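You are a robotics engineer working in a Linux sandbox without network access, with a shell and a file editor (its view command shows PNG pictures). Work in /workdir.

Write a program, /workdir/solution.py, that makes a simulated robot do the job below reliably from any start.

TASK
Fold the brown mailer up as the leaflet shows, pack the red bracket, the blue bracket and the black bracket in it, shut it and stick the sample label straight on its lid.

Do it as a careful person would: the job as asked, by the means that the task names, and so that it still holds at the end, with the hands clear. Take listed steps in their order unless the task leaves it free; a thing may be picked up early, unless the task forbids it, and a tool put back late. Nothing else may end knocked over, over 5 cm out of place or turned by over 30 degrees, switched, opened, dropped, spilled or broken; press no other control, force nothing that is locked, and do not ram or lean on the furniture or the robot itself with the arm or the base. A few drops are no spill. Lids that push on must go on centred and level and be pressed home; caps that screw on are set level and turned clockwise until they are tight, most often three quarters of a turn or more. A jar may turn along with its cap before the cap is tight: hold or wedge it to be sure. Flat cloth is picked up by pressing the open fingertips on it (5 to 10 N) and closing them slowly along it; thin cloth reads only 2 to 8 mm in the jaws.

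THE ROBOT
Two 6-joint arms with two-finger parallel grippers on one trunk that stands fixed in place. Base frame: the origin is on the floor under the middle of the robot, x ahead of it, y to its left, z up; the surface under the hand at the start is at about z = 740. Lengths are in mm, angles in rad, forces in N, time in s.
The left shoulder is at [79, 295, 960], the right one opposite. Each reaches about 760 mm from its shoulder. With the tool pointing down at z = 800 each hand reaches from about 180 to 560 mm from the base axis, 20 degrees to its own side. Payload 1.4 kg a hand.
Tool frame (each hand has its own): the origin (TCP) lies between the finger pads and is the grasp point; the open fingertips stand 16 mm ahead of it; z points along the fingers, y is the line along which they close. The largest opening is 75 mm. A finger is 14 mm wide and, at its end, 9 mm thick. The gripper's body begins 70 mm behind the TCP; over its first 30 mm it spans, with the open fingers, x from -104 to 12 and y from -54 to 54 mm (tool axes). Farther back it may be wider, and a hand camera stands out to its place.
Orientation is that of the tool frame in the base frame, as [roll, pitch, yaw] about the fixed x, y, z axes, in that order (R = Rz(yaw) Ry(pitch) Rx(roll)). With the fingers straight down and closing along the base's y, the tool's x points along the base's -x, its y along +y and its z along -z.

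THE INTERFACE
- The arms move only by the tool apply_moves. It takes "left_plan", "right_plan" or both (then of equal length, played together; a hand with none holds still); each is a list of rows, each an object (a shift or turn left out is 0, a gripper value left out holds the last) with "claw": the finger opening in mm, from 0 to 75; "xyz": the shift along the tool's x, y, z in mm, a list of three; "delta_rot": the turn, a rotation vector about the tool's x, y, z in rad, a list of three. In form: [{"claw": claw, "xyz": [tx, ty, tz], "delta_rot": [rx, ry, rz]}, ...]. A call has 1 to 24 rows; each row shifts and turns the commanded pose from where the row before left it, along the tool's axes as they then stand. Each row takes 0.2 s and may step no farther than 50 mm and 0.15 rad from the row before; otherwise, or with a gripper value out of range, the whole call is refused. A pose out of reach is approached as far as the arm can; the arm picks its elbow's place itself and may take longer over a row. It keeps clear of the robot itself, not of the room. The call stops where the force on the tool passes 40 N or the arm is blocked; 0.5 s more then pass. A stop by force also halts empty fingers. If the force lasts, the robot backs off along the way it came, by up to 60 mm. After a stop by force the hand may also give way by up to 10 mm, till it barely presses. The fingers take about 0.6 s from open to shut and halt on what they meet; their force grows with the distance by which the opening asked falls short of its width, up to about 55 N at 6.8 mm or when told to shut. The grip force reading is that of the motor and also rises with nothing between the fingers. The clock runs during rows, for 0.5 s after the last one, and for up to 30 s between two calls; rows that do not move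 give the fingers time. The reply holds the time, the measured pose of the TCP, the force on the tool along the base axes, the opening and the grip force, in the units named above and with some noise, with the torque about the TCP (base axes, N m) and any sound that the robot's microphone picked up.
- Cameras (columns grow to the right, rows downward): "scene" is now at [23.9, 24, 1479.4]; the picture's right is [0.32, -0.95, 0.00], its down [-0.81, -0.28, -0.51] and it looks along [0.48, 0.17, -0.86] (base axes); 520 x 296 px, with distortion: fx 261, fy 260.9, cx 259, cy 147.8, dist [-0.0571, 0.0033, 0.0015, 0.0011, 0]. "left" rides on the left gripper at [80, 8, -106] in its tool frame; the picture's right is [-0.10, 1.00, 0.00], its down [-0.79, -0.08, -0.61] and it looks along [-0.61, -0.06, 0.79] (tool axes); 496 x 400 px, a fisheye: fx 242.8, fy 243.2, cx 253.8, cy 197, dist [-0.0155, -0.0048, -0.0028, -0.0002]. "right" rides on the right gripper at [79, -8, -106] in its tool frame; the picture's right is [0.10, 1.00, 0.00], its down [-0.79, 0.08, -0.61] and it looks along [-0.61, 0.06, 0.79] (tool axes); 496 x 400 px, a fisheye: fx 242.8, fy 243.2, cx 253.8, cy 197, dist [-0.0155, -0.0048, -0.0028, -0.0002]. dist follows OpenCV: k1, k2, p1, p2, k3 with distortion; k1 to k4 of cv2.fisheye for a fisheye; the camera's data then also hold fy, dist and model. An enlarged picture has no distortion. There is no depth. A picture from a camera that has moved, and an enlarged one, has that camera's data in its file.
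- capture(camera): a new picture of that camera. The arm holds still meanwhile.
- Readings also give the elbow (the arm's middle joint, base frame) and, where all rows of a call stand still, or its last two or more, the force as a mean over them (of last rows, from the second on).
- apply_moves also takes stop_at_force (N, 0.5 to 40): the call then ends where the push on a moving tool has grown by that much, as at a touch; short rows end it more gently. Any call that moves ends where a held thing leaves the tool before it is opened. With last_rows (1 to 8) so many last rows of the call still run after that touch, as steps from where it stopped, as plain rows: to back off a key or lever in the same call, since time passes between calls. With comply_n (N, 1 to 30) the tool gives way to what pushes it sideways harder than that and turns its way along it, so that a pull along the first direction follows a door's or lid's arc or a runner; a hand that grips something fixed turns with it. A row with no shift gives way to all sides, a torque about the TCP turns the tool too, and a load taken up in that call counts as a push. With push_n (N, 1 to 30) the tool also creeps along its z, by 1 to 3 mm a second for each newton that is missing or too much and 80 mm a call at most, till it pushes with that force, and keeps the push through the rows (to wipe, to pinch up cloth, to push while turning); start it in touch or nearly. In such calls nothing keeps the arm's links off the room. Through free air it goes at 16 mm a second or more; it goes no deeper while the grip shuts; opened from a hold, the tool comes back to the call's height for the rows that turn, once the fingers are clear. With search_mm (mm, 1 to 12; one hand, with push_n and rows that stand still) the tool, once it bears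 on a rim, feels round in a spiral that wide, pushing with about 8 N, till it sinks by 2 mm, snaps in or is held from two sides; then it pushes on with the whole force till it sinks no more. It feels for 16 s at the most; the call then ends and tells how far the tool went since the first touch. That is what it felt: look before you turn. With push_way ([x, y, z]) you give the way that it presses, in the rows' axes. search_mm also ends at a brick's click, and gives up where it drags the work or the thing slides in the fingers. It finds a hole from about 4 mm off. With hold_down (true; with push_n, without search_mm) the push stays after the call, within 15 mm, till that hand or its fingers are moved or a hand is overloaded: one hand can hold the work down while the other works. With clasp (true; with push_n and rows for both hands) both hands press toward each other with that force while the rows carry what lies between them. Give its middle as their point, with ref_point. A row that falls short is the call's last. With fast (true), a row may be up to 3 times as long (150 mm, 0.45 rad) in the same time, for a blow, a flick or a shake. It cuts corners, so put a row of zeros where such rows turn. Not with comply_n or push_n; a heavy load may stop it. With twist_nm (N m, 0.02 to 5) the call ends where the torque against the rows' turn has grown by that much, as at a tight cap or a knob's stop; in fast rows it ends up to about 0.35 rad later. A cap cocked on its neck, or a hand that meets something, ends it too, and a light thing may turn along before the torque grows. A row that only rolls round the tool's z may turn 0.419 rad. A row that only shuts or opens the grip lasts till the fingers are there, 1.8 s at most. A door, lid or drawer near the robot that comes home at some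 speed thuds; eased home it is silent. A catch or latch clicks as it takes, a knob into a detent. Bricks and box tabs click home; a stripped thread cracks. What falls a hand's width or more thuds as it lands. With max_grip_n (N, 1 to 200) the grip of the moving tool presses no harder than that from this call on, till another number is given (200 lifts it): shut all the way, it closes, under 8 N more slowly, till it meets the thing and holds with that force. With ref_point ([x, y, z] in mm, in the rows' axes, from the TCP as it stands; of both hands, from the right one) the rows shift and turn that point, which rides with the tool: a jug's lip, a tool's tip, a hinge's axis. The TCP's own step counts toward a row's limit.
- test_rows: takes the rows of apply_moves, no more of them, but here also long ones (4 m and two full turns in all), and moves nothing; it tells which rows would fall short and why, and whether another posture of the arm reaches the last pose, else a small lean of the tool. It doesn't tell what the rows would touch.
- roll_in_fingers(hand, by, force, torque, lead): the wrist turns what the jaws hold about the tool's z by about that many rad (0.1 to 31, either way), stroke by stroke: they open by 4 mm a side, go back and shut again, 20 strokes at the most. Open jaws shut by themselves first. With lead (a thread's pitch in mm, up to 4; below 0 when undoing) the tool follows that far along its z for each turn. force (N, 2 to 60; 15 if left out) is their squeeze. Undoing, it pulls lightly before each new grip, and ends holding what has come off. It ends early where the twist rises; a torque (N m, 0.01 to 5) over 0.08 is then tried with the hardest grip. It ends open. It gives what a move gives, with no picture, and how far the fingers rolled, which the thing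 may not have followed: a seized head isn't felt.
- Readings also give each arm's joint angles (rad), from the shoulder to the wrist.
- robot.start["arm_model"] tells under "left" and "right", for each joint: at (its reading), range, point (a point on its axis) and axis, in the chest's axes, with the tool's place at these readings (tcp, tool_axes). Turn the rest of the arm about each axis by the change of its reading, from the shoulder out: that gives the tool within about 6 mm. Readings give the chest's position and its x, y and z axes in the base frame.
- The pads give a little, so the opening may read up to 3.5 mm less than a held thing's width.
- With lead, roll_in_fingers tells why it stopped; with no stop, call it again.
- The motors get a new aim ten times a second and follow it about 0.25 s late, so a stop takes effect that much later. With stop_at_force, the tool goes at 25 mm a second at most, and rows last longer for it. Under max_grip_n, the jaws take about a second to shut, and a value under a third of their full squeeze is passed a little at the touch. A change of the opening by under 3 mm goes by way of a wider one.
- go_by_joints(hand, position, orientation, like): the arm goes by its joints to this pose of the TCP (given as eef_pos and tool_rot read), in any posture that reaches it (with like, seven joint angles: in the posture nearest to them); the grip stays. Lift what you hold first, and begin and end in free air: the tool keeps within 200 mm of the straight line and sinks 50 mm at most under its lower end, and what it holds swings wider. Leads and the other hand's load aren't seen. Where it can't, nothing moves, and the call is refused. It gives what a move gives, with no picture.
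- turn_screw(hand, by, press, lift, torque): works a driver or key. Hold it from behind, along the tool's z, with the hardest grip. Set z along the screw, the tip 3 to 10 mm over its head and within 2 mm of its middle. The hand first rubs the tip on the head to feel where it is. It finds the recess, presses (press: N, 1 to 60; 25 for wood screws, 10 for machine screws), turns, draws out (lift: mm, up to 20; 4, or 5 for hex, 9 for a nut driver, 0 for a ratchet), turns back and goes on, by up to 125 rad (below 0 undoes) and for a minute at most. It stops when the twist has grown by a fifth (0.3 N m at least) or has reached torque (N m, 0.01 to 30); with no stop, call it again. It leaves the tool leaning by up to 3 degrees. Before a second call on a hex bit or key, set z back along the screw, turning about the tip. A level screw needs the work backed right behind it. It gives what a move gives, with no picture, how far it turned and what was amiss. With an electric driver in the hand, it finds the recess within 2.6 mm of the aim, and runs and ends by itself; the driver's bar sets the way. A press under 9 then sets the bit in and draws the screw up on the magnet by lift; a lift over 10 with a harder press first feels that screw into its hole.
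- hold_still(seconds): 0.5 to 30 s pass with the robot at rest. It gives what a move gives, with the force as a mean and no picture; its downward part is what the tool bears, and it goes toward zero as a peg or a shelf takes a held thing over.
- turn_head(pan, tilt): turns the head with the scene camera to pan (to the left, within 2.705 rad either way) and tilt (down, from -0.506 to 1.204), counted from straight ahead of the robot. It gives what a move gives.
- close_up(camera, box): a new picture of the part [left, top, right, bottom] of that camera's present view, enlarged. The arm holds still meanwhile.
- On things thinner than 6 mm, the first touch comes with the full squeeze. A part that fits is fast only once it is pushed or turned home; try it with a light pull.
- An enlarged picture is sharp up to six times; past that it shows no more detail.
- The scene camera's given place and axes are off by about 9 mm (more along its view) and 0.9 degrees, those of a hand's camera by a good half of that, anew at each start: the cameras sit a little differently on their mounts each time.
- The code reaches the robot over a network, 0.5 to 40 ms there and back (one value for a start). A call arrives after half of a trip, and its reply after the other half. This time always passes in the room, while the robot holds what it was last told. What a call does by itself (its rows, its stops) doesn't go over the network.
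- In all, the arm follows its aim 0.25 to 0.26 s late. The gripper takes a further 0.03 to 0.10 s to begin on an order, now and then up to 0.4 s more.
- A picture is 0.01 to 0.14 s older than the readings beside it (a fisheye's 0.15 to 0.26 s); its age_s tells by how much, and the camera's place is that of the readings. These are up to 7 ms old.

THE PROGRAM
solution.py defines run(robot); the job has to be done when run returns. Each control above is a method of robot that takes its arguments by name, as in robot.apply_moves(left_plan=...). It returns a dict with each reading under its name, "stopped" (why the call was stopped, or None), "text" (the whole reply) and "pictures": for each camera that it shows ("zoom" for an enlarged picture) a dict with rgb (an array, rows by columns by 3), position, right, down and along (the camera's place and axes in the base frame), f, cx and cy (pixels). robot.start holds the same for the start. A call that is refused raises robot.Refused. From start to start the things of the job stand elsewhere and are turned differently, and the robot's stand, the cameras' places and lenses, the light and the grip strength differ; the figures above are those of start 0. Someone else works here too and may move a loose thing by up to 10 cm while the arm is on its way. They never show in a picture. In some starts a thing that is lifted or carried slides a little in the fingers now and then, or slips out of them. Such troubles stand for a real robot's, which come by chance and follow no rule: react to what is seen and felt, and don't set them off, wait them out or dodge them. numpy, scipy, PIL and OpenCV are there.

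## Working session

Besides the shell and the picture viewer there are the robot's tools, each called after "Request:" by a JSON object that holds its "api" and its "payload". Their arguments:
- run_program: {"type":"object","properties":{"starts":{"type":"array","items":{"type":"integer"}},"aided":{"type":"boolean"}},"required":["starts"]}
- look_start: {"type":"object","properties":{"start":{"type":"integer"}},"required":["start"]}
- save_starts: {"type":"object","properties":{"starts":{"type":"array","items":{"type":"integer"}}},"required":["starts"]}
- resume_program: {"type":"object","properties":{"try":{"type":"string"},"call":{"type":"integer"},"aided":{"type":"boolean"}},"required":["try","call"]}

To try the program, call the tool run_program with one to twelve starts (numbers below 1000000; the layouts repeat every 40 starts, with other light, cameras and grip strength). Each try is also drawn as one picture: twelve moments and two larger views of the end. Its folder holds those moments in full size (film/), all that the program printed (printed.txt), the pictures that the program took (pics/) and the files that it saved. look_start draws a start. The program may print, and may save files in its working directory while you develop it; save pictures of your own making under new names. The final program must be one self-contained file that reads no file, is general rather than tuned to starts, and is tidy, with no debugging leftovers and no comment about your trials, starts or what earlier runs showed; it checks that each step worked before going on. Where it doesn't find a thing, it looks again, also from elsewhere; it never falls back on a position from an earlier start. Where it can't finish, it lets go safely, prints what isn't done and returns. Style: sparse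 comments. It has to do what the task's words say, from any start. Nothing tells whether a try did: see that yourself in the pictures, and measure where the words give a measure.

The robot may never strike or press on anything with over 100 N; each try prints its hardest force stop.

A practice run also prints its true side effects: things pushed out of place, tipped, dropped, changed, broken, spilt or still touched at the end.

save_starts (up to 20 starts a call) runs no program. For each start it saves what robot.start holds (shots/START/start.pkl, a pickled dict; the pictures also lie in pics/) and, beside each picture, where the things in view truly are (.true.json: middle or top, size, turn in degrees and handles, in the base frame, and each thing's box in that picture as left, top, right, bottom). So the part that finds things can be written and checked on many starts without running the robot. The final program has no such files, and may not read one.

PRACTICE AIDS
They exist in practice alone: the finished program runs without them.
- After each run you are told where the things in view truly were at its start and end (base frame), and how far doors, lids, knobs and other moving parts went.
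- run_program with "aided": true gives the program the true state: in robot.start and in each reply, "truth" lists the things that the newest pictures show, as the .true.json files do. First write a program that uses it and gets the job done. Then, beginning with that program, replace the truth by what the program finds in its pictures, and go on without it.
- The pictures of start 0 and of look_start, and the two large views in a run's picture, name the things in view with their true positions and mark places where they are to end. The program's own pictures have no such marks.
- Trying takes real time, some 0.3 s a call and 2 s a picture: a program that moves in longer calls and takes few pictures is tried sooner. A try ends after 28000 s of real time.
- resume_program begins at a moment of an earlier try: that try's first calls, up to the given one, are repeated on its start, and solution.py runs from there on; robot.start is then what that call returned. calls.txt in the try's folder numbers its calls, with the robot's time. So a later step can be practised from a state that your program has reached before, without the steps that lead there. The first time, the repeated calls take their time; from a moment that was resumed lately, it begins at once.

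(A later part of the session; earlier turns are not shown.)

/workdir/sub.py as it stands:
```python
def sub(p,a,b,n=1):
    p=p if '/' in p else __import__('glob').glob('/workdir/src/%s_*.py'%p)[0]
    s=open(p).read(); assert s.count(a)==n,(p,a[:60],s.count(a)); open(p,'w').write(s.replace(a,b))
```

```bash
cd /workdir; wc -l src/*; cat tmp/cfg.py; cat tmp/e.py; cat build.py
```

```text
   303 src/a_base.py
   163 src/b_rig.py
   109 src/c_box.py
   147 src/d_see.py
   119 src/e_cal.py
   422 src/f_plan.py
   547 src/g_ways.py
   152 src/h_find.py
   227 src/i_fit.py
   115 src/m_watch.py
   974 src/n_job.py
  3278 total
STOP=(); MAXFAIL=5; STEPS=44; UNAIDED=True; SEEN=(); WATCHED=[]
def prepare(job):
    trace(job,('haul','pry_front','set_front','set_back','hoist_front','tuck_ears','raise_flap','close_side','pack','fold_flaps','shut','press_lid','lay_label','smooth_label'))
    import traceback
    tr=Job.travel
    def travel(self,hand,pose,claw,but=(),high=False):
        tr(self,hand,pose,claw,but,high)
        if high: record(self,'held',[self.look('scene',pose[:3,3]+cuboid((-110,110),(-110,110),[-20])),self.look(hand),self.look(other(hand))],hand=hand,pose=self.rig[hand].pose,box=self.box.pose)
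    Job.travel=travel
import sys,glob; sys.path.insert(0,'/workdir')
from sub import sub
def cut(p,a,b,new):
    f=glob.glob('/workdir/src/%s_*.py'%p)[0]; s=open(f).read(); i=s.index(a); j=s.index(b,i) if b else len(s); open(f,'w').write(s[:i]+new+s[j:])
import sys,glob,base64,zlib
parts=sorted(glob.glob('src/[a-y]_*.py'))
s=''.join(open(p).read() for p in parts)
for extra in sys.argv[1:]:
    if extra.endswith('.state'): s+='\nSTATE=globals().get("STATE",[])+[%r]\n'%base64.b64encode(zlib.compress(open(extra,'rb').read())).decode()
    else: s+='\n\n'+open(extra).read()
open('solution.py','w').write(s)
compile(s,'solution.py','exec')
```

```bash
cd /workdir; head -c 29000 src/n_job.py
```

```text
# ---------------------------------------------------------------- what each stretch of work needs

SLOTS = (-42, 0, 42)

# Where the mailer suits the arms best, if the bench has room for it there.
WALL_PLACE, SIDE_PLACE = flat(450, 190, rad(-128)), flat(430, 115, rad(-90))
LID_PLACE, SHUT_PLACE = flat(400, -20, rad(-95)), flat(400, 0, rad(-110))


class Work(dict):
    """For each manner of doing a thing (mostly: each hand that may lead), the mailer's shapes and the motions."""

    def __init__(self, usual, **leads):
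        super().__init__(leads)
        self.usual = usual


def locked(box, side):
    return box.bent({side + " outer": 90, side + " top": 80, side + " inner": 100, **dict.fromkeys(EARS[side], 90)})


def wall_pin(box, hand):
    return pinning(box, hand, list(product((40, 60, 80, 100, 120), (0, 25))), 62, [{"front": 90}, {"front": 147}], 1.0)


def base_pin(box, hand):
    xs = (15, 30, 45) if box.angles[hand + " outer"] > 60 else (30, 45, 58, 70)
    return pinning(box, hand, list(product(xs, (-20, -5, 10))), 36, [dict.fromkeys(EARS[other(hand)], 86)], 0.3)


def side_pin(box, hand):
    """Holds the mailer down on one side. A grip on the finished wall is twisted so that it bears the far side down."""
    if box.angles[hand + " inner"] < 85:
        return base_pin(box, hand)
    ways, s = clamping(box, hand), SIDES[hand]
    twist = box.pose @ hinge(vec(s * 90, 0, 0), Y, -s * rad(3)) @ inv(box.pose)
    ways.add(twist @ ways.steps[1][0], ways.grip, push=-13 * Z)
    return ways


def front_work(box):
    box = box.bent({"front": max(box.angles["front"], 52)})
    return Work(WALL_PLACE, left=([box], [wall_pin(box, "right"), sweeping(box, "left")]))


# How far the blank is drawn while its back wall is raised.
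DRIFTS = {"in place": np.eye(4), "drawn": flat(-25, 90, 0, 0)}


def back_work(box):
    box, work = box.bent({"front": 84}), Work(WALL_PLACE)
    for manner, drift in DRIFTS.items():
        shapes = [box] + [pitched(box, back, pitch, drift) for back, pitch in ((30, 25), (86, 10), (148, 0))]
        work[manner] = shapes, [levering(box, "right", drift), heeling(box, "right"),
                                crushing(box.moved(box.pose @ drift), "left")]
    return work


def side_works(box, side):
    """The stretches that close a side: the ears, raising the flap, and rolling it over."""
    ears = [name for name in EARS[side] if box.angles[name] < 62]
    tucked, holder = box.bent(dict.fromkeys(ears, 86)), other(side)
    pin, base, roll, curl = side_pin(box, holder), base_pin(box, holder), rolling(tucked, side), curling(tucked, side)
    tucks = [tucking(box.bent(dict.fromkeys(ears[:k], 86)), side, ear) for k, ear in enumerate(ears)]
    stretches = ([pin, *tucks, *[ways.part(-1).helped(pin) for ways in tucks]],
                 [curl, lifting(tucked, side), base, copy(curl).helped(base, slice(4, 11, 3))],
                 [roll, pin, copy(roll).helped(pin, slice(5, None, 4))])
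    return [Work(SIDE_PLACE, **{side: ([box], needs)}) for needs in stretches]


def packing_work(box):
    """The mailer must also leave the fingers room at the brackets beside it and under its lid."""
    ways = [moving("right", "", slots(box, x)[0], False, slots(box, x), box.raised(), twists=[0]) for x in SLOTS[::2]]
    return Work(LID_PLACE, right=([box] + [box.moved(box.pose @ frame(p=vec(x, -20, -30))) for x in (-20, 20)], ways))


def flap_work(box):
    work = Work(LID_PLACE)
    for holder in [hand for hand in HANDS if box.angles[hand + " wing"] < 20] or HANDS:
        first, second = other(holder) + " wing", holder + " wing"
        pinched = box.bent({first: 172})
        tucked = pinched.bent({"tuck": 53})
        needs = [(second, holding(box, holder)), (first, bending(box, other(holder), first)),
                 (None, folding(box.bent({first: 35}), other(holder))), ("tuck", bending(pinched, holder, "tuck")),
                 (second, bending(tucked, holder, second)), (None, folding(tucked.bent({second: 35}), holder))]
        work[holder] = [box], [ways for name, ways in needs if box.angles.get(name, 0) < 20]
    return work


def shutting_work(box):
    if box.angles["tuck"] < 30:
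        box = box.bent({"lid": 22, "tuck": 53, "left wing": 103, "right wing": 103})
    stops = {hand: backing(box, other(hand)) for hand in HANDS}
    return Work(SHUT_PLACE, **{hand: ([box], [stop, shutting(box, hand).helped(stop, slice(1, None, 3))])
                               for hand, stop in stops.items()})


def closed(box):
    return box.bent({"back": 84, "lid": 97, "tuck": 88, "left wing": 90, "right wing": 90})


# ---------------------------------------------------------------- the job

class Job(Watch):
    def __init__(self, robot):
        super().__init__(robot)
        self.packed, self.shunned, self.pressed, self.labelled = {}, [], False, False
        self.tabs, self.resets, self.shuttings, self.laid = dict.fromkeys(SIDES, 0), [], 0, None

    @property
    def troubles(self):
        return Failed, self.rig.robot.Refused, ValueError, IndexError

    # ------------------------------------------------------------ moving about

    def travel(self, hand, pose, claw, but=(), high=False):
        rig, arm = self.rig, self.rig[hand]
        if arm.astray:
            rig.jump(hand, arm.pose)
        poses, room = route(arm, self.bench, pose, claw, self.box.cloud(), posture(rig[other(hand)]), but, high)
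        if room < -16:
            raise Cramped("the %s hand has no free way" % hand)
        rig.go(hand, list(zip(poses, [arm.claw] * min(2, len(poses) - 1) + [claw] * len(poses))), 45, 0.14)
        rig.settle(hand)

    def park(self, *hands):
        for hand in hands[:-1]:
            with suppress(Cramped):
                self.park(hand)
        for hand in hands[::-1]:
            arm = self.rig[hand]
            if gap(arm.aim, home_pose(arm))[0] > 5:
                self.travel(hand, home_pose(arm), arm.claw)

    def choose(self, choices, mate=None, near=None):
        for ways in choices:
            ways.choose(self.rig, self.bench, posture(self.rig[other(ways.hand)]) if mate is None else mate, near)
        return max(choices, key=lambda ways: ways.score)

    def postures(self, ways):
        return postures(self.rig[ways.hand], ways.choose(self.rig, self.bench).legs)

    @contextmanager
    def as_if(self, held):
        """For the time that a hand holds the mailer in another shape than it rests in."""
        box, self.box = self.box, held
        try:
            yield box
        finally:
            self.box = box

    def approach(self, make, mate=None, look=None):
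        """Goes to the start of the best of the ways that make() offers, and plans anew on what it sees from there."""
        ways = self.choose(make(), mate)
        for _ in range(4):
            if ways.room < -7:
                raise Cramped("the %s hand has no room" % ways.hand)
            hand, (start, claw, _) = ways.hand, ways.legs[0]
            self.travel(hand, start, claw, ways.but)
            (look or self.observe)(hand)
            ways = self.choose(make(), mate, start)
            if ways.hand != hand:
                self.park(hand)
            elif ways.room >= -7 and max(np.divide(gap(self.rig[hand].aim, ways.legs[0][0]), (22, 0.3))) < 1:
                self.rig.go(hand, ways.legs[0], 12, 0.1, 0)
                return ways
        raise Failed("the work won't lie still")

    def enter(self, hand, leg):
        self.rig.go(hand, leg, 8)
        self.rig.settle(hand)

    def take(self, hand, leg, what, claw=0):
        self.enter(hand, leg)
        self.rig.go(hand, leg)
        self.rig.grip(hand, claw)
        if self.rig[hand].width < claw + 1:
            raise Failed("the fingers missed the " + what)

    def drop(self, hand, claw, distance):
        self.rig.grip(hand, claw)
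        self.rig.go(hand, backed(self.rig[hand].aim, distance), 12, rest=0)

    def pin(self, make, mate):
        ways = self.approach(lambda: [make()], mate)
        (pose, claw, _), (held, grip, push) = ways.legs[1], ways.legs[-1]
        self.enter(ways.hand, backed(pose, 12))
        self.rig.go(ways.hand, pose, 4, rest=0)
        if grip < claw:
            self.rig.grip(ways.hand, grip)
        self.rig.press(ways.hand, (held, grip, 1.25 * push))
        return ways.legs

    def unpin(self, hand, legs):
        self.rig.go(hand, legs[1][0], 15, rest=0)
        self.rig.grip(hand, legs[1][1], 0)
        self.rig.go(hand, legs[0][0], 15, rest=0)

    def back_off(self, hand, claw):
        rig, arm = self.rig, self.rig[hand]
        arm.contact = TIP
        if gap(arm.aim, home_pose(arm))[0] > 5:
            if arm.astray:
                rig.jump(hand, arm.pose)
            rig.go(hand, arm.pose, 15, rest=0)
            rig.grip(hand, max(arm.claw or arm.width + 12, claw))
            for _ in range(2):
                rig.go(hand, backed(arm.aim, 25), 12, rest=0)

    def withdraw(self):
        """Lets go of everything and takes both hands away; wide open, if the mailer comes along."""
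        for claw in (24, 75):
            for hand in HANDS:
                with suppress(*self.troubles):
                    self.back_off(hand, claw)
            with suppress(Lost):
                self.observe()
                break
        for hand, arm in self.rig.arms.items():
            try:
                self.park(hand)
            except self.troubles:
                with suppress(*self.troubles):
                    self.rig.jump(hand, home_pose(arm))

    def seek(self, what, spot):
        """Spots a thing with the hands out of the way; failing that, from the hands over the bench."""
        self.park(*HANDS)
        if spot():
            return
        for y, hand in product((300, 120), HANDS[::-1]):
            with suppress(Cramped):
                self.travel(hand, frame(attitude(180, 0, 22), (410, self.rig[hand].side * y, 1000)), 75)
            seen = spot(wide=hand)
            self.park(hand)
            if seen:
                return
        raise Failed("the %s isn't to be seen" % what)

    def watching(self, what, spot):
        """A look at a thing from a hand near it. Once it has been sought, it may be hidden by the hand."""
        sought = []

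        def look(hand):
            if not spot(hand, "scene", wide=None) and not sought:
                sought.append(hand)
                self.seek(what, spot)
        return look

    # ------------------------------------------------------------ getting ready

    def survey(self, hand, count=9):
        """Sights of the flat blank from a hand's camera in many postures. Also notes where it sees its fingertips."""
        rig, eye, sights, lights = self.rig, self.rig.eyes[hand], [], []
        for pose in survey_poses(rig[hand], eye, self.bench, self.box.pose, count):
            try:
                self.travel(hand, pose, 75)
            except Failed:
                continue
            rig.wait(0.6)
            view = rig.look(hand)
            sight = sight_blank(view, self.box.pose)
            if sight:
                sights.append(dict(sight, pic=view.raw, camera=hand, q=rig[hand].q.copy()))
            lights.append(view.light)
        self.park(hand)
        if lights:
            light = np.percentile(lights, 70, axis=0).astype(np.float32)
            eye.tips = [find_tip(eye.pic, light, project(eye.pic, eye.nominal, tip)) for tip in TIPS]
        return sights

    def get_ready(self):
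        """Finds everything, and learns how the arms and cameras truly sit by looking at the flat blank."""
        rig = self.rig
        rig.call("turn_head", pan=0.1, tilt=1.035)
        for hand in HANDS:
            rig.jump(hand, home_pose(rig[hand]))
        view = rig.look("scene")
        rig.eyes["scene"].pic = {k: v for k, v in view.raw.items() if k != "rgb"}
        self.bench, placings, hands = find_bench(view), [], list(HANDS)
        self.spot_label()
        for _ in range(5):
            self.box = Box(find_blank(rig.look("scene"))[0])
            before = sight_from_head(rig, self.box.pose)
            sights = self.survey(hands[0])
            after = sight_from_head(rig, self.box.pose)
            if before and after and len(sights) > 4 and gap(before[0]["cam"], after[0]["cam"])[0] < 12:
                if placings and distances(self.box.pose, placings[-1][0]) < 12:
                    placings[-1][1].extend(sights)
                else:
                    placings.append((self.box.pose, before + sights))
                hands.pop(0)
            if not hands:
                break
        else:
            raise Failed("the flat mailer isn't to be seen well")
        self.box = Box(adjust(rig, placings)[0][-1])
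        self.bench = find_bench(rig.look("scene"))
        self.seek("label", self.spot_label)
        for colour in BRACKETS:
            self.seek(colour + " bracket", partial(self.spot, colour))

    # ------------------------------------------------------------ making room

    def rate(self, bench, works, places, floor):
        room = np.full(len(places), 99.0)
        for work in works:
            k = np.flatnonzero(room > floor)
            if len(k):
                rooms = [rate_places(self.rig, bench, places[k], *needs, floor) for needs in work.values()]
                room[k] = np.minimum(room[k], np.max(rooms, 0))
        return room - self.dislike(places)

    def dislike(self, places):
        """A mark against places near those where the work has proved cramped."""
        return sum(12 * np.exp(-(distances(places, pose) / 40) ** 2) for pose in self.shunned)

    def search(self, bench, works, floor, effort=8):
        """The best place that the mailer can be slid to for these stretches of work, and the room there."""
        def worth(room):
            return np.minimum(room, 13) + np.minimum(room - 4, 0)

        def oddness(places):
            return np.hypot(distances(places, works[0].usual), 60) / 18

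        here = self.box.pose
        best = (self.rate(bench, works, here[None], floor)[0], here)
        top = worth(best[0]) - oddness(here) if best[0] > floor else -99
        cost = 4 + oddness(PLACES) + distances(PLACES, here) / 400
        for chunk in np.split(np.argsort(cost), 30 * 2 ** np.arange(7))[:effort]:
            least = top + cost[chunk[0]]
            if least >= 13:
                break
            room = self.rate(bench, works, PLACES[chunk], max(floor, least, min(least / 2 + 2, 4)))
            for k in np.argsort(cost[chunk] - worth(room))[:4]:
                if room[k] > floor and worth(room[k]) - cost[chunk[k]] > top:
                    missed = self.rate(bench, works, PLACES[chunk[k]] @ MISSES, -12).min()
                    left = min(room[k], max(missed + 6, room[k] - 10)) + min(slide(bench, self.box, PLACES[chunk[k]])[1], 0)
                    if worth(left) - cost[chunk[k]] > top:
                        top, best = worth(left) - cost[chunk[k]], (left, PLACES[chunk[k]])
        return best

    def find_place(self, works, wishes=()):
        """Where to do the work; if it can be, a place that also suits the work to come. Clears brackets off it."""
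        room, place = self.search(self.bench, [*works, *wishes], 4, 5) if wishes else (0, None)
        if room < 7:
            room, place = self.search(self.bench, works, -8)
        if room < 6 and self.brackets:
            bare = self.bench.without(*self.brackets)
            more, there = self.search(bare, works, room + 3)
            if more > room + 3:
                place, path = there, slide(bare, self.box, there)[0] @ inv(self.box.pose)
                for colour in list(self.brackets):
                    bench = self.bench.without(*set(self.brackets) - {colour})
                    if (self.rate(bench, works, place[None], -8)[0] < min(more, 9) - 1
                            or (footing(bench, self.box, path) < np.minimum(footing(bare, self.box, path), 8)).any()):
                        self.shelve(colour)
        return place

    def make_room(self, work, wishes=()):
        """Slides the mailer to where the work has room. Tells the manner that suits best there."""
        place = self.find_place([work], wishes)
        aim, enough = place, min(self.rate(self.bench, [work], place[None], -12)[0], 11) - 3
        for count in range(6):
            off = distances(place, self.box.pose)
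            if off < 9 or off < 25 and self.rate(self.bench, [work], self.box.pose[None], -12)[0] > enough:
                break
            if count > 1 and off < 25:
                aim = blend(place, place @ inv(self.box.pose) @ aim, 0.7)
            self.haul(aim)
        places = np.array([place, self.box.pose])
        return max(work, key=lambda lead: np.clip(rate_places(self.rig, self.bench, places, *work[lead], -12), -15, 8).sum())

    def hauling(self, place):
        """Grips on a wall; the farther they can take the mailer on its way, the better."""
        box, path, choices = self.box, slide(self.bench, self.box, place)[0], []
        if box.angles["front"] < 14:
            raise Failed("the front wall lies too low for a grip")
        grip = clamping if box.angles["lid"] > 12 else carrying if box.angles["front"] > 72 else scooping
        for hand in HANDS:
            ways = grip(box, hand)
            ways.paths = (path @ inv(box.pose))[:, None] @ ways.steps[-1][0]
            free = [leeway(self.rig[hand], self.bench, np.r_[poses, backed(poses, 45)], 26).reshape(2, -1).min(0)
                    for poses in ways.paths]
            ways.places, ways.progress = path, np.cumprod(np.array(free) > 2, 0).sum(0)
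            ways.cost = ways.cost + 60 * (1 - ways.progress / len(path)) + 8 * (ways.progress < len(path))
            choices.append(ways)
        return choices

    def haul(self, place):
        rig, ways = self.rig, self.approach(lambda: self.hauling(place))
        hand, legs, count = ways.hand, ways.legs, max(ways.progress[ways.way], 1)
        scooped = len(legs) > 2
        if scooped:
            self.enter(hand, legs[1])
            rig.go(hand, legs[2:4], 4)
            rig.go(hand, legs[4], 4, rest=2)
            rig.grip(hand, 0, 0)
            rig.go(hand, legs[5:], 4, 0.08)
            if rig[hand].width < 1:
                raise Failed("the fingers missed the front wall")
        else:
            self.take(hand, legs[1], "wall", ways.grip)
        rig.go(hand, list(ways.paths[:count, ways.way]), 12, 0.08)
        shift = ways.places[count - 1] @ inv(self.box.pose)
        self.box = self.box.moved(ways.places[count - 1])
        if scooped:
            rig.wait(4)
            poses = shift @ np.array([leg[0] for leg in legs[6:4:-1]])
            free = leeway(rig[hand], self.bench, np.r_[poses, backed(poses, 45)], 30).reshape(2, -1).min(0)
            rig.go(hand, [rig[hand].aim, *poses[np.cumprod(free > 2) > 0]], 5, 0.08, 0)
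            self.expect({"front": max(52, self.box.angles["front"])})
        self.drop(hand, legs[0][1], 45)
        self.park(hand)
        self.observe()

    # ------------------------------------------------------------ the front and back walls

    def pry_front(self):
        rig, ways = self.rig, self.approach(lambda: [prying(self.box, hand) for hand in HANDS])
        hand, k, rest = ways.hand, ways.way, self.box.angles["front"]
        arm, press, span = rig[hand], -20 * Z, 12 + WALL * np.cos(rad(rest))
        claw = min(75, span + 8)
        first = ways.pose(-2, claw)[k]
        self.enter(hand, (shifted(first, Z * (10 + WALL * np.sin(rad(rest)))), claw))
        rig.go(hand, [first, (first, claw, press)], 4)
        claw = span - 5
        rig.grip(hand, claw)
        arm.contact = ways.heel[k]
        for angle in range(6, int(ways.roll[k]) + 1, 4):
            if arm.squeeze < 7.5:
                claw -= 3.3
                if claw < 42:
                    break
                rig.grip(hand, claw)
            rig.go(hand, (ways.pose(angle, arm.width + 4)[k], claw, press))
        rig.wait(6)
        rig.go(hand, (arm.aim, claw, press / 2), rest=0)
        rig.go(hand, (ways.pose(angle, 75)[k], 75, press / 2), 3)
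        arm.contact = TIP
        rig.go(hand, [arm.aim, shifted(arm.aim, Z * 20), shifted(ways.pose(angle / 2, 75)[k], Z * 60)], 12, 0.1, 0)
        self.expect({"front": max(rest, 0.55 * angle + rest / 2)})

    def hoist_front(self, ways):
        hand, holder = ways.hand, other(ways.hand)
        pinned = self.pin(lambda: wall_pin(self.box, holder), self.postures(ways))
        legs = self.approach(lambda: [hoisting(self.box, hand)]).legs
        self.enter(hand, legs[1])
        self.braced(hand, legs[2:-3], 5, 1)
        self.rig.wait(5)
        self.braced(hand, legs[-3:], 8, 0)
        self.expect({"front": 60}, 30)
        self.unpin(holder, pinned)

    def lift_front(self):
        """Once the wall is off the bench, a finger gets under it; failing room for that, a finger walks it up."""
        box = self.box
        if box.angles["front"] <= 17:
            return self.pry_front()
        if self.choose([scooping(box, hand) for hand in HANDS]).room > 2:
            return self.haul(self.find_place([front_work(box)], [back_work(box)]))
        ways = self.choose([hoisting(box, hand).helped(wall_pin(box, other(hand)), slice(1, 7, 2)) for hand in HANDS])
        return self.hoist_front(ways) if ways.room - self.dislike(box.pose) > -4 else self.pry_front()

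    def set_front(self):
        rig, hand = self.rig, self.make_room(front_work(self.box))
        pinned = self.pin(lambda: wall_pin(self.box, other(hand)), self.postures(sweeping(self.box, hand)))
        legs = self.approach(lambda: [sweeping(self.box, hand)]).legs
        self.enter(hand, legs[1])
        rig.go(hand, legs[2:-1] + [(legs[-1][0], 0, legs[-2][2])])
        rig.press(hand, legs[-1])
        rig.wait(8)
        rig.go(hand, [leg[0] for leg in legs[:2:-1] + legs[1::-1]], 8, 0.1, 0)
        self.expect({"front": 85})
        self.unpin(other(hand), pinned)

    def take_ear(self, hand, drift):
        """Grips a back ear; while it lies flat, the other hand tilts the blank for that. Gives the legs to come."""
        holder, box = other(hand), self.box
        if box.angles["back"] < 30:
            legs = self.approach(lambda: [heeling(self.box, hand)], self.postures(levering(box, hand, drift))[:2]).legs
            self.take(holder, legs[1], "front wall")
            self.rig.go(holder, legs[2], 10, 0.06)
            with self.as_if(heeled(self.box, hand)) as box:
                legs = self.approach(lambda: [levering(box, hand, drift)], look=lambda _: None).legs
                self.take(hand, legs[1], "back ear")
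                self.drop(holder, 30, 55)
                self.park(holder)
        else:
            legs = self.approach(lambda: [levering(self.box, hand, drift)]).legs
            self.take(hand, legs[1], "back ear")
        return legs[2:-1]

    def set_back(self):
        rig, drift = self.rig, DRIFTS[self.make_room(back_work(self.box))]
        hand, helper = "right", "left"
        legs = self.take_ear(hand, drift)
        raising, holding, relaxing = legs[:-7], legs[-7:-3], legs[-3:]
        self.expect({"back": 85, hand + " back ear": -5})
        rig.go(hand, raising, 8, 0.06)
        lag = (rig[hand].pose - rig[hand].aim)[:3, 3] * (1, 1, 0)
        self.box = self.box.moved(shifted(self.box.pose @ drift, lag))
        try:
            with self.as_if(pitched(self.box, *RAISE[-1][:2])) as box:
                mate = np.r_[posture(rig[hand]), postures(rig[hand], holding)]
                legs = self.approach(lambda: [crushing(box, helper)], mate, lambda _: None).legs
                self.enter(helper, legs[1])
                rig.move(6, 0.06, **{hand: holding[:3], helper: legs[2:4] + [(legs[4][0], 0, legs[3][2])]})
                rig.press(helper, legs[4])
                rig.wait(8)
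                rig.move(6, 0.06, **{hand: holding[3], helper: legs[5]})
                rig.go(helper, legs[6], 12, rest=0)
                self.park(helper)
        finally:
            if not rig[helper].push.any():
                rig.go(hand, relaxing, 8, 0.06)
        self.drop(hand, 24, 50)

    # ------------------------------------------------------------ the sides

    def tuck_ear(self, side, name):
        legs = self.approach(lambda: [tucking(self.box, side, name)]).legs
        self.enter(side, legs[1])
        self.rig.go(side, legs[2:])
        self.rig.wait(6)
        self.rig.go(side, [leg[0] for leg in legs[-2:-5:-1]] + [backed(legs[-4][0], 60)], 8, 0.1, 0)
        self.expect({name: 82})
        self.observe(side)

    def tuck_ears(self, side):
        work, *later = side_works(self.box, side)
        self.make_room(work, later)
        pin = side_pin(self.box, other(side))
        mate = [self.postures(tucking(self.box, side, name).part(k).helped(pin)) for name in EARS[side] for k in (0, -1)]
        pinned = self.pin(lambda: side_pin(self.box, other(side)), np.concatenate(mate))
        for name in EARS[side] * 2:
            if self.box.angles[name] < 62:
                self.tuck_ear(side, name)
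        self.unpin(other(side), pinned)

    def braced(self, hand, legs, step, rest):
        """Legs against whose push the other hand, which pins the mailer, leans."""
        pin = self.rig[other(hand)]
        leaning = [(pin.aim, pin.claw, pin.push * Z - leg[2] * (0.85, 0.85, 0)) for leg in legs]
        self.rig.move(step, 0.07, rest, **{hand: legs, pin.hand: leaning})

    def curl(self, side, weight):
        legs, arm = self.approach(lambda: [curling(self.box, side, weight)]).legs, self.rig[side]
        self.enter(side, legs[1])
        self.rig.go(side, legs[2])
        for leg in legs[3:6]:
            self.braced(side, [leg], 5, 2)
            if (at(arm.pose, TIP) - at(leg[0], TIP)) @ self.box.pose[:3, 0] * SIDES[side] < -17:
                self.braced(side, [(pose, arm.claw, 0 * Z) for pose in (arm.pose, shifted(arm.pose, Z * 70))], 10, 0)
                self.expect({side + " top": 0, side + " inner": 0})
                break
        else:
            self.braced(side, legs[6:-3], 5, 1)
            self.rig.wait(5)
            self.braced(side, legs[-3:], 10, 0)
            self.expect({side + " outer": 3, side + " top": 40, side + " inner": 12})
        self.observe(side)

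    def unfurl(self, side):
        legs = self.approach(lambda: [unfurling(self.box, side)]).legs
        self.enter(side, legs[1])
        self.braced(side, legs[2:6], 5, 1)
        self.rig.wait(6)
        self.braced(side, legs[6:], 8, 0)
        self.expect({side + " outer": 10, side + " top": 20, side + " inner": 30}, 30)
        self.observe(side)

    def lift(self, side):
        legs = self.approach(lambda: [lifting(self.box, side)]).legs
        self.take(side, legs[1], "inner wall")
        self.rig.go(side, legs[2:-2], 5)
        self.rig.wait(6)
        self.rig.go(side, legs[-2], 8, rest=0)
        self.drop(side, 40, 45)
        self.expect({side + " outer": 40, side + " top": 26, side + " inner": 6})
        self.observe(side)

    def furled(self, side):
        return sum(self.box.angles[name] for name in flap(side)[1:]) > 88 and not self.rolled(side)

    def raise_flap(self, side):
        _, work, later = side_works(self.box, side)
        self.make_room(work, [later])
        pin = partial(base_pin, hand=other(side))
        mate = np.r_[self.postures(curling(self.box, side).helped(pin(self.box))), self.postures(lifting(self.box, side))]
        pinned = self.pin(lambda: pin(self.box), mate)
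        if self.furled(side):
            self.unfurl(side)
        for weight in (4, 6, 3, 8, None):
            if sum(self.box.angles[name] for name in flap(side)) > 36:
                break
            if not weight:
                raise Failed("a side flap stays flat")
            self.curl(side, weight)
        for least in (22, 33):
            if self.box.angles[side + " outer"] < least and not self.furled(side):
                self.lift(side)
        self.unpin(other(side), pinned)

    def nudge_wall(self, side, wall):
        legs = self.approach(lambda: [nudging(self.box, side, wall)], look=lambda _: None).legs
        self.enter(side, legs[1])
        self.rig.go(side, legs[2], 4, rest=4)
        self.rig.go(side, legs[1::-1], 8, rest=0)
        self.expect({wall: 86}, 6)

    def roll(self, side):
        rig, legs = self.rig, self.approach(lambda: [rolling(self.box, side)]).legs
        self.enter(side, legs[1])
        self.expect({side + " outer": 90, side + " top": 78, side + " inner": 100}, 40)
        for leg in legs[2:len(ROLL)] + legs[len(ROLL):-len(LEAVE)] * 3:
            if self.home(side) or not rig.strive(side, leg, 5):
                break
        rig.go(side, legs[-len(LEAVE):], 8, rest=0)
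        self.observe(side)

    def seat(self, side):
        legs = self.approach(lambda: [seating(self.box, side)]).legs
        self.rig.go(si
```

```bash
cd /workdir; tail -c +28800 src/n_job.py
```

```text
eak
        rig.go(side, legs[-len(LEAVE):], 8, rest=0)
        self.observe(side)

    def seat(self, side):
        legs = self.approach(lambda: [seating(self.box, side)]).legs
        self.rig.go(side, legs[1:3], 4, rest=5)
        self.rig.go(side, legs[3:], 8, rest=0)

    def home(self, side):
        """Whether both tabs of the side in hand have been heard to click into their slots."""
        self.tabs[side] += self.rig.clicks
        self.rig.clicks = 0
        return self.tabs[side] >= 2

    def rolled(self, side):
        return self.box.angles[side + " outer"] > 80 and self.box.angles[side + " inner"] > 85

    def close_side(self, side):
        self.make_room(side_works(self.box, side)[2])
        pin = partial(side_pin, hand=other(side))
        pinned = self.pin(lambda: pin(self.box), self.postures(rolling(self.box, side).helped(pin(self.box))))
        for wall in ("front", "back") * (not self.locked):
            if self.box.angles[wall] < 85 and self.choose([nudging(self.box, side, wall)]).room > -3:
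                self.nudge_wall(side, wall)
        try:
            self.roll(side)
            self.unpin(other(side), pinned)
            for _ in range(2):
                if self.rolled(side) and not self.home(side):
                    self.seat(side)
        finally:
            if self.home(side):
                self.locked.append(side)
                self.box = locked(self.box, side)

    # ------------------------------------------------------------ the brackets

    def carry(self, colour, ends):
        """Moves a bracket to one of the poses that ends() gives."""
        def make():
            return [moving(hand, colour, self.brackets[colour], self.lies[colour], ends(), self.box.raised(), **manner)
                    for hand in HANDS for manner in MANNERS]

        rig, ways = self.rig, self.approach(make, look=self.watching(colour + " bracket", partial(self.spot, colour)))
        hand, legs, shift, before = ways.hand, ways.legs, np.eye(4), self.box.pose
        self.take(hand, legs[1], colour + " bracket")
        try:
            rig.go(hand, legs[2][0], 12)
            self.travel(hand, legs[3][0], 0, ways.but)
            if rig[hand].width > 1 and self.in_box(ways.ends[ways.way]):
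                self.observe(hand)
                shift = self.box.pose @ inv(before)
                self.travel(hand, shift @ legs[3][0], 0, ways.but)
            if rig[hand].width < 1:
                raise Failed("the %s bracket has slipped out of the fingers" % colour)
        except Failed:
            if rig[hand].width > 1:
                self.travel(hand, legs[2][0], 0, ways.but)
                rig.go(hand, legs[1][0], 8)
            raise
        self.enter(hand, shifted(shift @ legs[4][0], Z * 8))
        rig.go(hand, shift @ legs[4][0], 4)
        rig.grip(hand, max(legs[4][1], rig[hand].width + 12))
        rig.go(hand, shift @ legs[5][0], 12, rest=0)
        self.place_bracket(colour, shift @ ways.ends[ways.way], self.lies[colour])
        self.park(hand)
        self.observe()
        self.spot(colour, "scene")

    def shelve(self, colour):
        """Sets a bracket aside to the right, within easy reach."""
        spots = np.array([flat(x, y, rad(yaw)) for x in range(260, 521, 20) for y in range(-420, -59, 20) for yaw in (-90, -50)])
        corners = spread(spots, cuboid((-12, 12), (-33, 33), [30]))
        free = np.min([self.bench.distance(corners, but=[colour]), corners[..., 0].min(1) - self.bench.front + 20,
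                       np.linalg.norm(spots[:, None, :3, 3] - self.box.cloud()[::5], axis=-1).min(1) - 40], 0)
        worth = np.minimum(free, 45) - spots[:, 1, 3] / 8 - np.abs(spots[:, 0, 3] - 380) / 12 - 99 * (free < 22)
        spots = spots[np.argsort(-worth)[:6]]
        self.carry(colour, lambda: np.r_[spots, spots @ flat(0, 0, np.pi, 0)])

    def pack(self, colour):
        for name in list(self.brackets):
            self.spot(name, "scene")
        if not self.in_box(self.brackets[colour]):
            if not self.packed:
                self.make_room(packing_work(self.box), [flap_work(self.box)])
            try:
                self.carry(colour, self.free_slots)
            except Cramped:
                self.withdraw()
                self.shelve(colour)
        if self.in_box(self.brackets[colour]):
            self.stow(colour)

    def free_slots(self):
        return slots(self.box, max(SLOTS, key=lambda x: min([34] + [abs(x - taken) for taken in self.packed.values()])))

    def stow(self, colour):
        """A bracket in the mailer counts as packed once it is clear of where the flaps will go, or has been set anew."""
        corners = at(inv(self.box.pose) @ self.brackets[colour], np.vstack(BRACKET[self.lies[colour]]))
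        if (corners[:, 1].min() < -48 or np.abs(corners[:, 0]).max() > 72) and self.resets.count(colour) < 2:
            self.resets.append(colour)
            self.carry(colour, self.free_slots)
        else:
            self.packed[colour] = corners[:, 0].mean()
            del self.brackets[colour]

    # ------------------------------------------------------------ the lid

    def bend(self, hand, name):
        legs = self.approach(lambda: [bending(self.box, hand, name)]).legs
        self.take(hand, legs[1], name)
        self.rig.go(hand, legs[2:6 if name == "tuck" else 5], 5, 0.08, 3)
        if name == "tuck":
            self.rig.wait(4)
        self.rig.go(hand, legs[6 if name == "tuck" else 5:-2], 5, 0.08, 0)
        self.drop(hand, 30, 50)
        self.expect({name: 53 if name == "tuck" else 35})
        self.observe(hand)

    def fold_wing(self, hand, pinching):
        """Ends with the wing pinched against the lid. The other hand, if it holds on, takes up the push."""
        rig, name, holder = self.rig, hand + " wing", other(hand)
        if self.box.angles[name] < 20:
            self.bend(hand, name)
        legs = self.approach(lambda: [folding(self.box, hand)]).legs
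        hold, claw, share = rig[holder].aim, rig[holder].claw, rig[holder].claw == 0
        self.enter(hand, legs[1])
        pinching.append(hand)
        rig.move(5, 0.1, 1, **{hand: legs[2:-1], holder: [(hold, claw, -leg[2] * share) for leg in legs[2:-1]]})
        rig.move(3, 0.1, 2, **{hand: legs[-1], holder: hold})
        rig.wait(6)
        self.expect({name: 170 if rig[hand].width < 12 else 100}, 8)

    def let_go(self, hand):
        arm = self.rig[hand]
        self.expect({hand + " wing": 103})
        self.rig.go(hand, (shifted(arm.aim, self.box.frame("lid")[:3, 2] * 27), 75), 5, rest=0)
        self.rig.go(hand, backed(arm.aim, 70), 10, rest=0)

    def tip_lid(self, hand):
        rig, legs = self.rig, self.choose([tipping(self.box, hand, self.rig[hand].aim[None])]).legs
        poses = np.array([leg[0] for leg in legs[:4]])
        count = int(np.cumprod(leeway(rig[hand], self.bench, poses, 6) > 0).sum())
        if count > 2:
            rig.go(hand, legs[1:count], 5, rest=2)
            rig.wait(4)
            rig.go(hand, legs[4 if count == 4 else 1][0], 5, rest=0)
            self.expect({"lid": 25 if count == 4 else 15})

    def tow(self, hand):
        """The hand that pinches the lid slides the mailer to where it can be shut."""
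        self.observe()
        arm, grip = self.rig[hand], Ways(hand)
        for distance in (0, 70):
            grip.add(backed(arm.aim[None], distance), 75)
        work = shutting_work(self.box.bent({hand + " wing": 103}))
        for _, needs in work.values():
            needs.insert(0, grip)
        path = slide(self.bench, self.box, self.find_place([work], [self.label_work()]))[0]
        poses = path @ inv(self.box.pose) @ arm.aim
        free = leeway(arm, self.bench, poses, 6, posture(self.rig[other(hand)]))
        count = int(np.cumprod(free > min(free[0], 4) - 4).sum())
        self.rig.go(hand, list(poses[:count]), 10, 0.06)
        self.box = self.box.moved(path[count - 1])

    def fold_flaps(self):
        holder = self.make_room(flap_work(self.box))
        worker, pinching, holds = other(holder), [], self.box.angles[holder + " wing"] < 20
        if holds:
            legs = self.approach(lambda: [holding(self.box, holder)], self.postures(folding(self.box, worker))).legs
            self.take(holder, legs[1], "lid")
        try:
            self.fold_wing(worker, pinching)
            if holds:
                self.drop(holder, 30, 70)
            if self.box.angles["tuck"] < 40:
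                self.bend(holder, "tuck")
            self.fold_wing(holder, pinching)
            self.let_go(pinching.pop(0))
            self.park(worker)
            if self.box.angles["lid"] < 12:
                self.tip_lid(holder)
            self.tow(holder)
        finally:
            for hand in pinching:
                self.let_go(hand)

    def shutting_hand(self):
        """The mailer is moved only if it must be, for its tipped lid leaves few grips."""
        work = shutting_work(self.box)
        rooms = {hand: needs[-1].choose(self.rig, self.bench).room for hand, (_, needs) in work.items()}
        hand = max(rooms, key=rooms.get)
        if rooms[hand] - self.dislike(self.box.pose) > -4:
            return hand
        try:
            return self.make_room(work)
        except Cramped:
            self.withdraw()
            return hand

    def shut(self):
        rig, hand = self.rig, self.shutting_hand()
        stop, deeper = other(hand), min(4 * self.shuttings, 12)
        mate = self.postures(shutting(self.box, hand).helped(backing(self.box, stop)))
        ways = self.approach(lambda: [backing(self.box, stop)], mate)
        pose, claw, ahead = *ways.legs[1][:2], -self.box.pose[:3, 1]
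        self.enter(stop, shifted(pose, Z * 5 - ahead * 5))
        pose = shifted(pose, ahead * 7)
        rig.go(stop, [shifted(pose, Z * 4), pose], 4)
        rig.press(stop, (pose, claw, -15 * Z))
        self.box = self.box.moved(shifted(self.box.pose, ahead * 5))
        legs = self.approach(lambda: [shutting(self.box, hand, ways.lines[ways.way], deeper)]).legs
        self.enter(hand, legs[1])
        self.shuttings += 1
        self.expect({"lid": 170 - self.box.angles["back"], "tuck": 90}, 40)
        rig.go(hand, legs[2:5], 5, rest=2)
        rig.go(hand, legs[5:8], 3, rest=2)
        rig.go(hand, legs[8:10], 3, rest=3)
        rig.go(hand, [legs[9][0], legs[10]], 6, rest=0)
        clear = shifted(pose, Z * 5 - ahead * 15)
        rig.go(stop, [pose, clear, backed(clear, 40)], 8, rest=0)
        self.observe(hand)

    def press_lid(self):
        rig, ways = self.rig, self.approach(lambda: [pressing(self.box, hand) for hand in HANDS])
        self.enter(ways.hand, ways.legs[1])
        rig.go(ways.hand, ways.legs[2:4], 4, rest=2)
        rig.wait(6)
        rig.go(ways.hand, ways.legs[4:], 8, rest=0)
        self.expect({"lid": 181 - self.box.angles["back"]}, 10)
        self.pressed = True

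    # ------------------------------------------------------------ the label

    def label_work(self):
        box, work = closed(self.box), Work(SHUT_PLACE)
        for hand, (k, place) in product(HANDS, enumerate(label_places(box))):
            ways = labelling(box, hand, self.label, place)
            picks = [(poses, claw, NOTHING, *more) for poses, claw, _, *more in ways.steps[:4]]
            good = ways.rooms(self.rig[hand], self.bench, None, picks) > 2
            if good.any():
                ways.steps = [(poses[good], *more) for poses, *more in ways.steps[4:]]
                work["%s %d" % (hand, k)] = [box], [ways]
        return work or shutting_work(self.box)

    def lay_label(self):
        """The label clings to the lower finger, so the other hand holds its far end down while that finger draws out."""
        def make():
            return [labelling(self.box, hand, self.label, place) for hand in HANDS for place in label_places(self.box)]

        rig, ways = self.rig, self.approach(make, look=self.watching("label", self.spot_label))
        hand, helper, legs = ways.hand, other(ways.hand), ways.legs
        self.enter(hand, legs[1])
        rig.go(hand, legs[1])
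        rig.grip(hand, 0, 2)
        rig.go(hand, legs[2:4], 5)
        self.travel(hand, legs[4][0], 0, ways.but, True)
        if self.sight_label("scene", self.label[:3, 3]) is not None:
            raise Failed("the label has stayed on its feeder")
        self.laid = inv(self.box.pose) @ ways.place
        rig.go(hand, legs[5], 5, rest=2)
        fingers, mate = at(rig[hand].pose, hand_points(14)), postures(rig[hand], legs[5:])
        dab = self.approach(lambda: [dabbing(helper, ways.place, [FAR_END], fingers)], mate, lambda _: None).legs
        rig.go(helper, [dab[1], (dab[1][0], 0, -6 * Z)], 5, rest=2)
        rig.go(hand, legs[6], 3, rest=2)
        rig.go(hand, legs[7:9], 4, rest=2)
        rig.go(hand, legs[9], 12, rest=0)
        rig.go(helper, [dab[1][0], dab[0], shifted(dab[0][0], Z * 20)], rest=0)
        self.park(hand, helper)

    def smooth_label(self):
        rig, place = self.rig, self.box.pose @ self.laid
        spots = [(0, 6), (0, -12), (0, -30), (-20, -30), (20, -30), (20, 28), (-20, 28)]
        ways = self.approach(lambda: [dabbing(hand, place, spots) for hand in HANDS], look=lambda _: None)
        for above, (pose, _, _) in zip(ways.legs[::2], ways.legs[1::2]):
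            rig.go(ways.hand, [above, pose, (pose, 0, -5 * Z)], 8, rest=2)
            rig.go(ways.hand, [pose, above], 8, rest=0)
        self.park(ways.hand)
        self.observe()
        if self.label_on_lid() is None:
            raise Failed("the label isn't to be seen on the lid")
        self.labelled = True

    # ------------------------------------------------------------ the whole

    def pending(self):
        """The next thing to do, in words, and the step that does it."""
        angles = self.box.angles
        if not self.locked and max(angles[name] for names in EARS.values() for name in names) < 40:
            if angles["front"] < 42:
                return "raise the front wall", self.lift_front
            if angles["front"] < 79:
                return "set the front wall upright", self.set_front
            if angles["back"] < 79:
                return "set the back wall upright", self.set_back
        for side in SIDES:
            if side not in self.locked:
                raised = angles[side + " outer"] > 20
                if min(angles[name] for name in EARS[side]) < (45 if raised else 58) and not self.rolled(side):
                    return "tuck the %s ears in" % side, partial(self.tuck_ears, side)
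                if not raised or self.furled(side):
                    return "raise the %s flap" % side, partial(self.raise_flap, side)
                return "roll the %s wall over" % side, partial(self.close_side, side)
        if self.brackets:
            colour = min(self.brackets, key=lambda c: (not self.in_box(self.brackets[c]), self.brackets[c][0, 3]))
            return "pack the %s bracket" % colour, partial(self.pack, colour)
        if angles["back"] + angles["lid"] < 155:
            if angles["lid"] < 45 and (min(angles["left wing"], angles["right wing"]) < 84 or angles["tuck"] < 35):
                return "fold the wings and the tuck", self.fold_flaps
            return "shut the lid", self.shut
        if not self.pressed or angles["back"] + angles["lid"] < 176:
            return "press the lid home", self.press_lid
        if self.laid is None:
            return "lay the label on the lid", self.lay_label
        if not self.labelled:
            return "press the label on", self.smooth_label
        return None, None

    def undone(self):
        stages = {"fold the mailer up": len(self.locked) == 2, "pack the brackets": len(self.packed) == len(BRACKETS),
                  "shut the lid": self.pressed, "stick the label on": self.labelled}
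        return [what for what, done in stages.items() if not done]

    def work(self):
        tries = {}
        while True:
            what, step = self.pending()
            tries[what] = tries.get(what, 0) + 1
            if what is None:
                return
            if tries[what] > 12:
                raise Failed("couldn't " + what)
            try:
                step()
                self.park(*HANDS)
            except self.troubles as trouble:
                print("While trying to %s: %s" % (what, trouble))
                if isinstance(trouble, Cramped):
                    self.shunned.append(self.box.pose)
                self.doubt = dict.fromkeys(self.box.angles, 25)
                self.withdraw()
            self.observe()


def run(robot):
    job = Job(robot)
    try:
        job.get_ready()
        job.observe()
        job.work()
    except job.troubles as trouble:
        print("Giving up: %s. Not done: %s." % (trouble, ", ".join(job.undone())))
        if job.box:
            job.withdraw()
```

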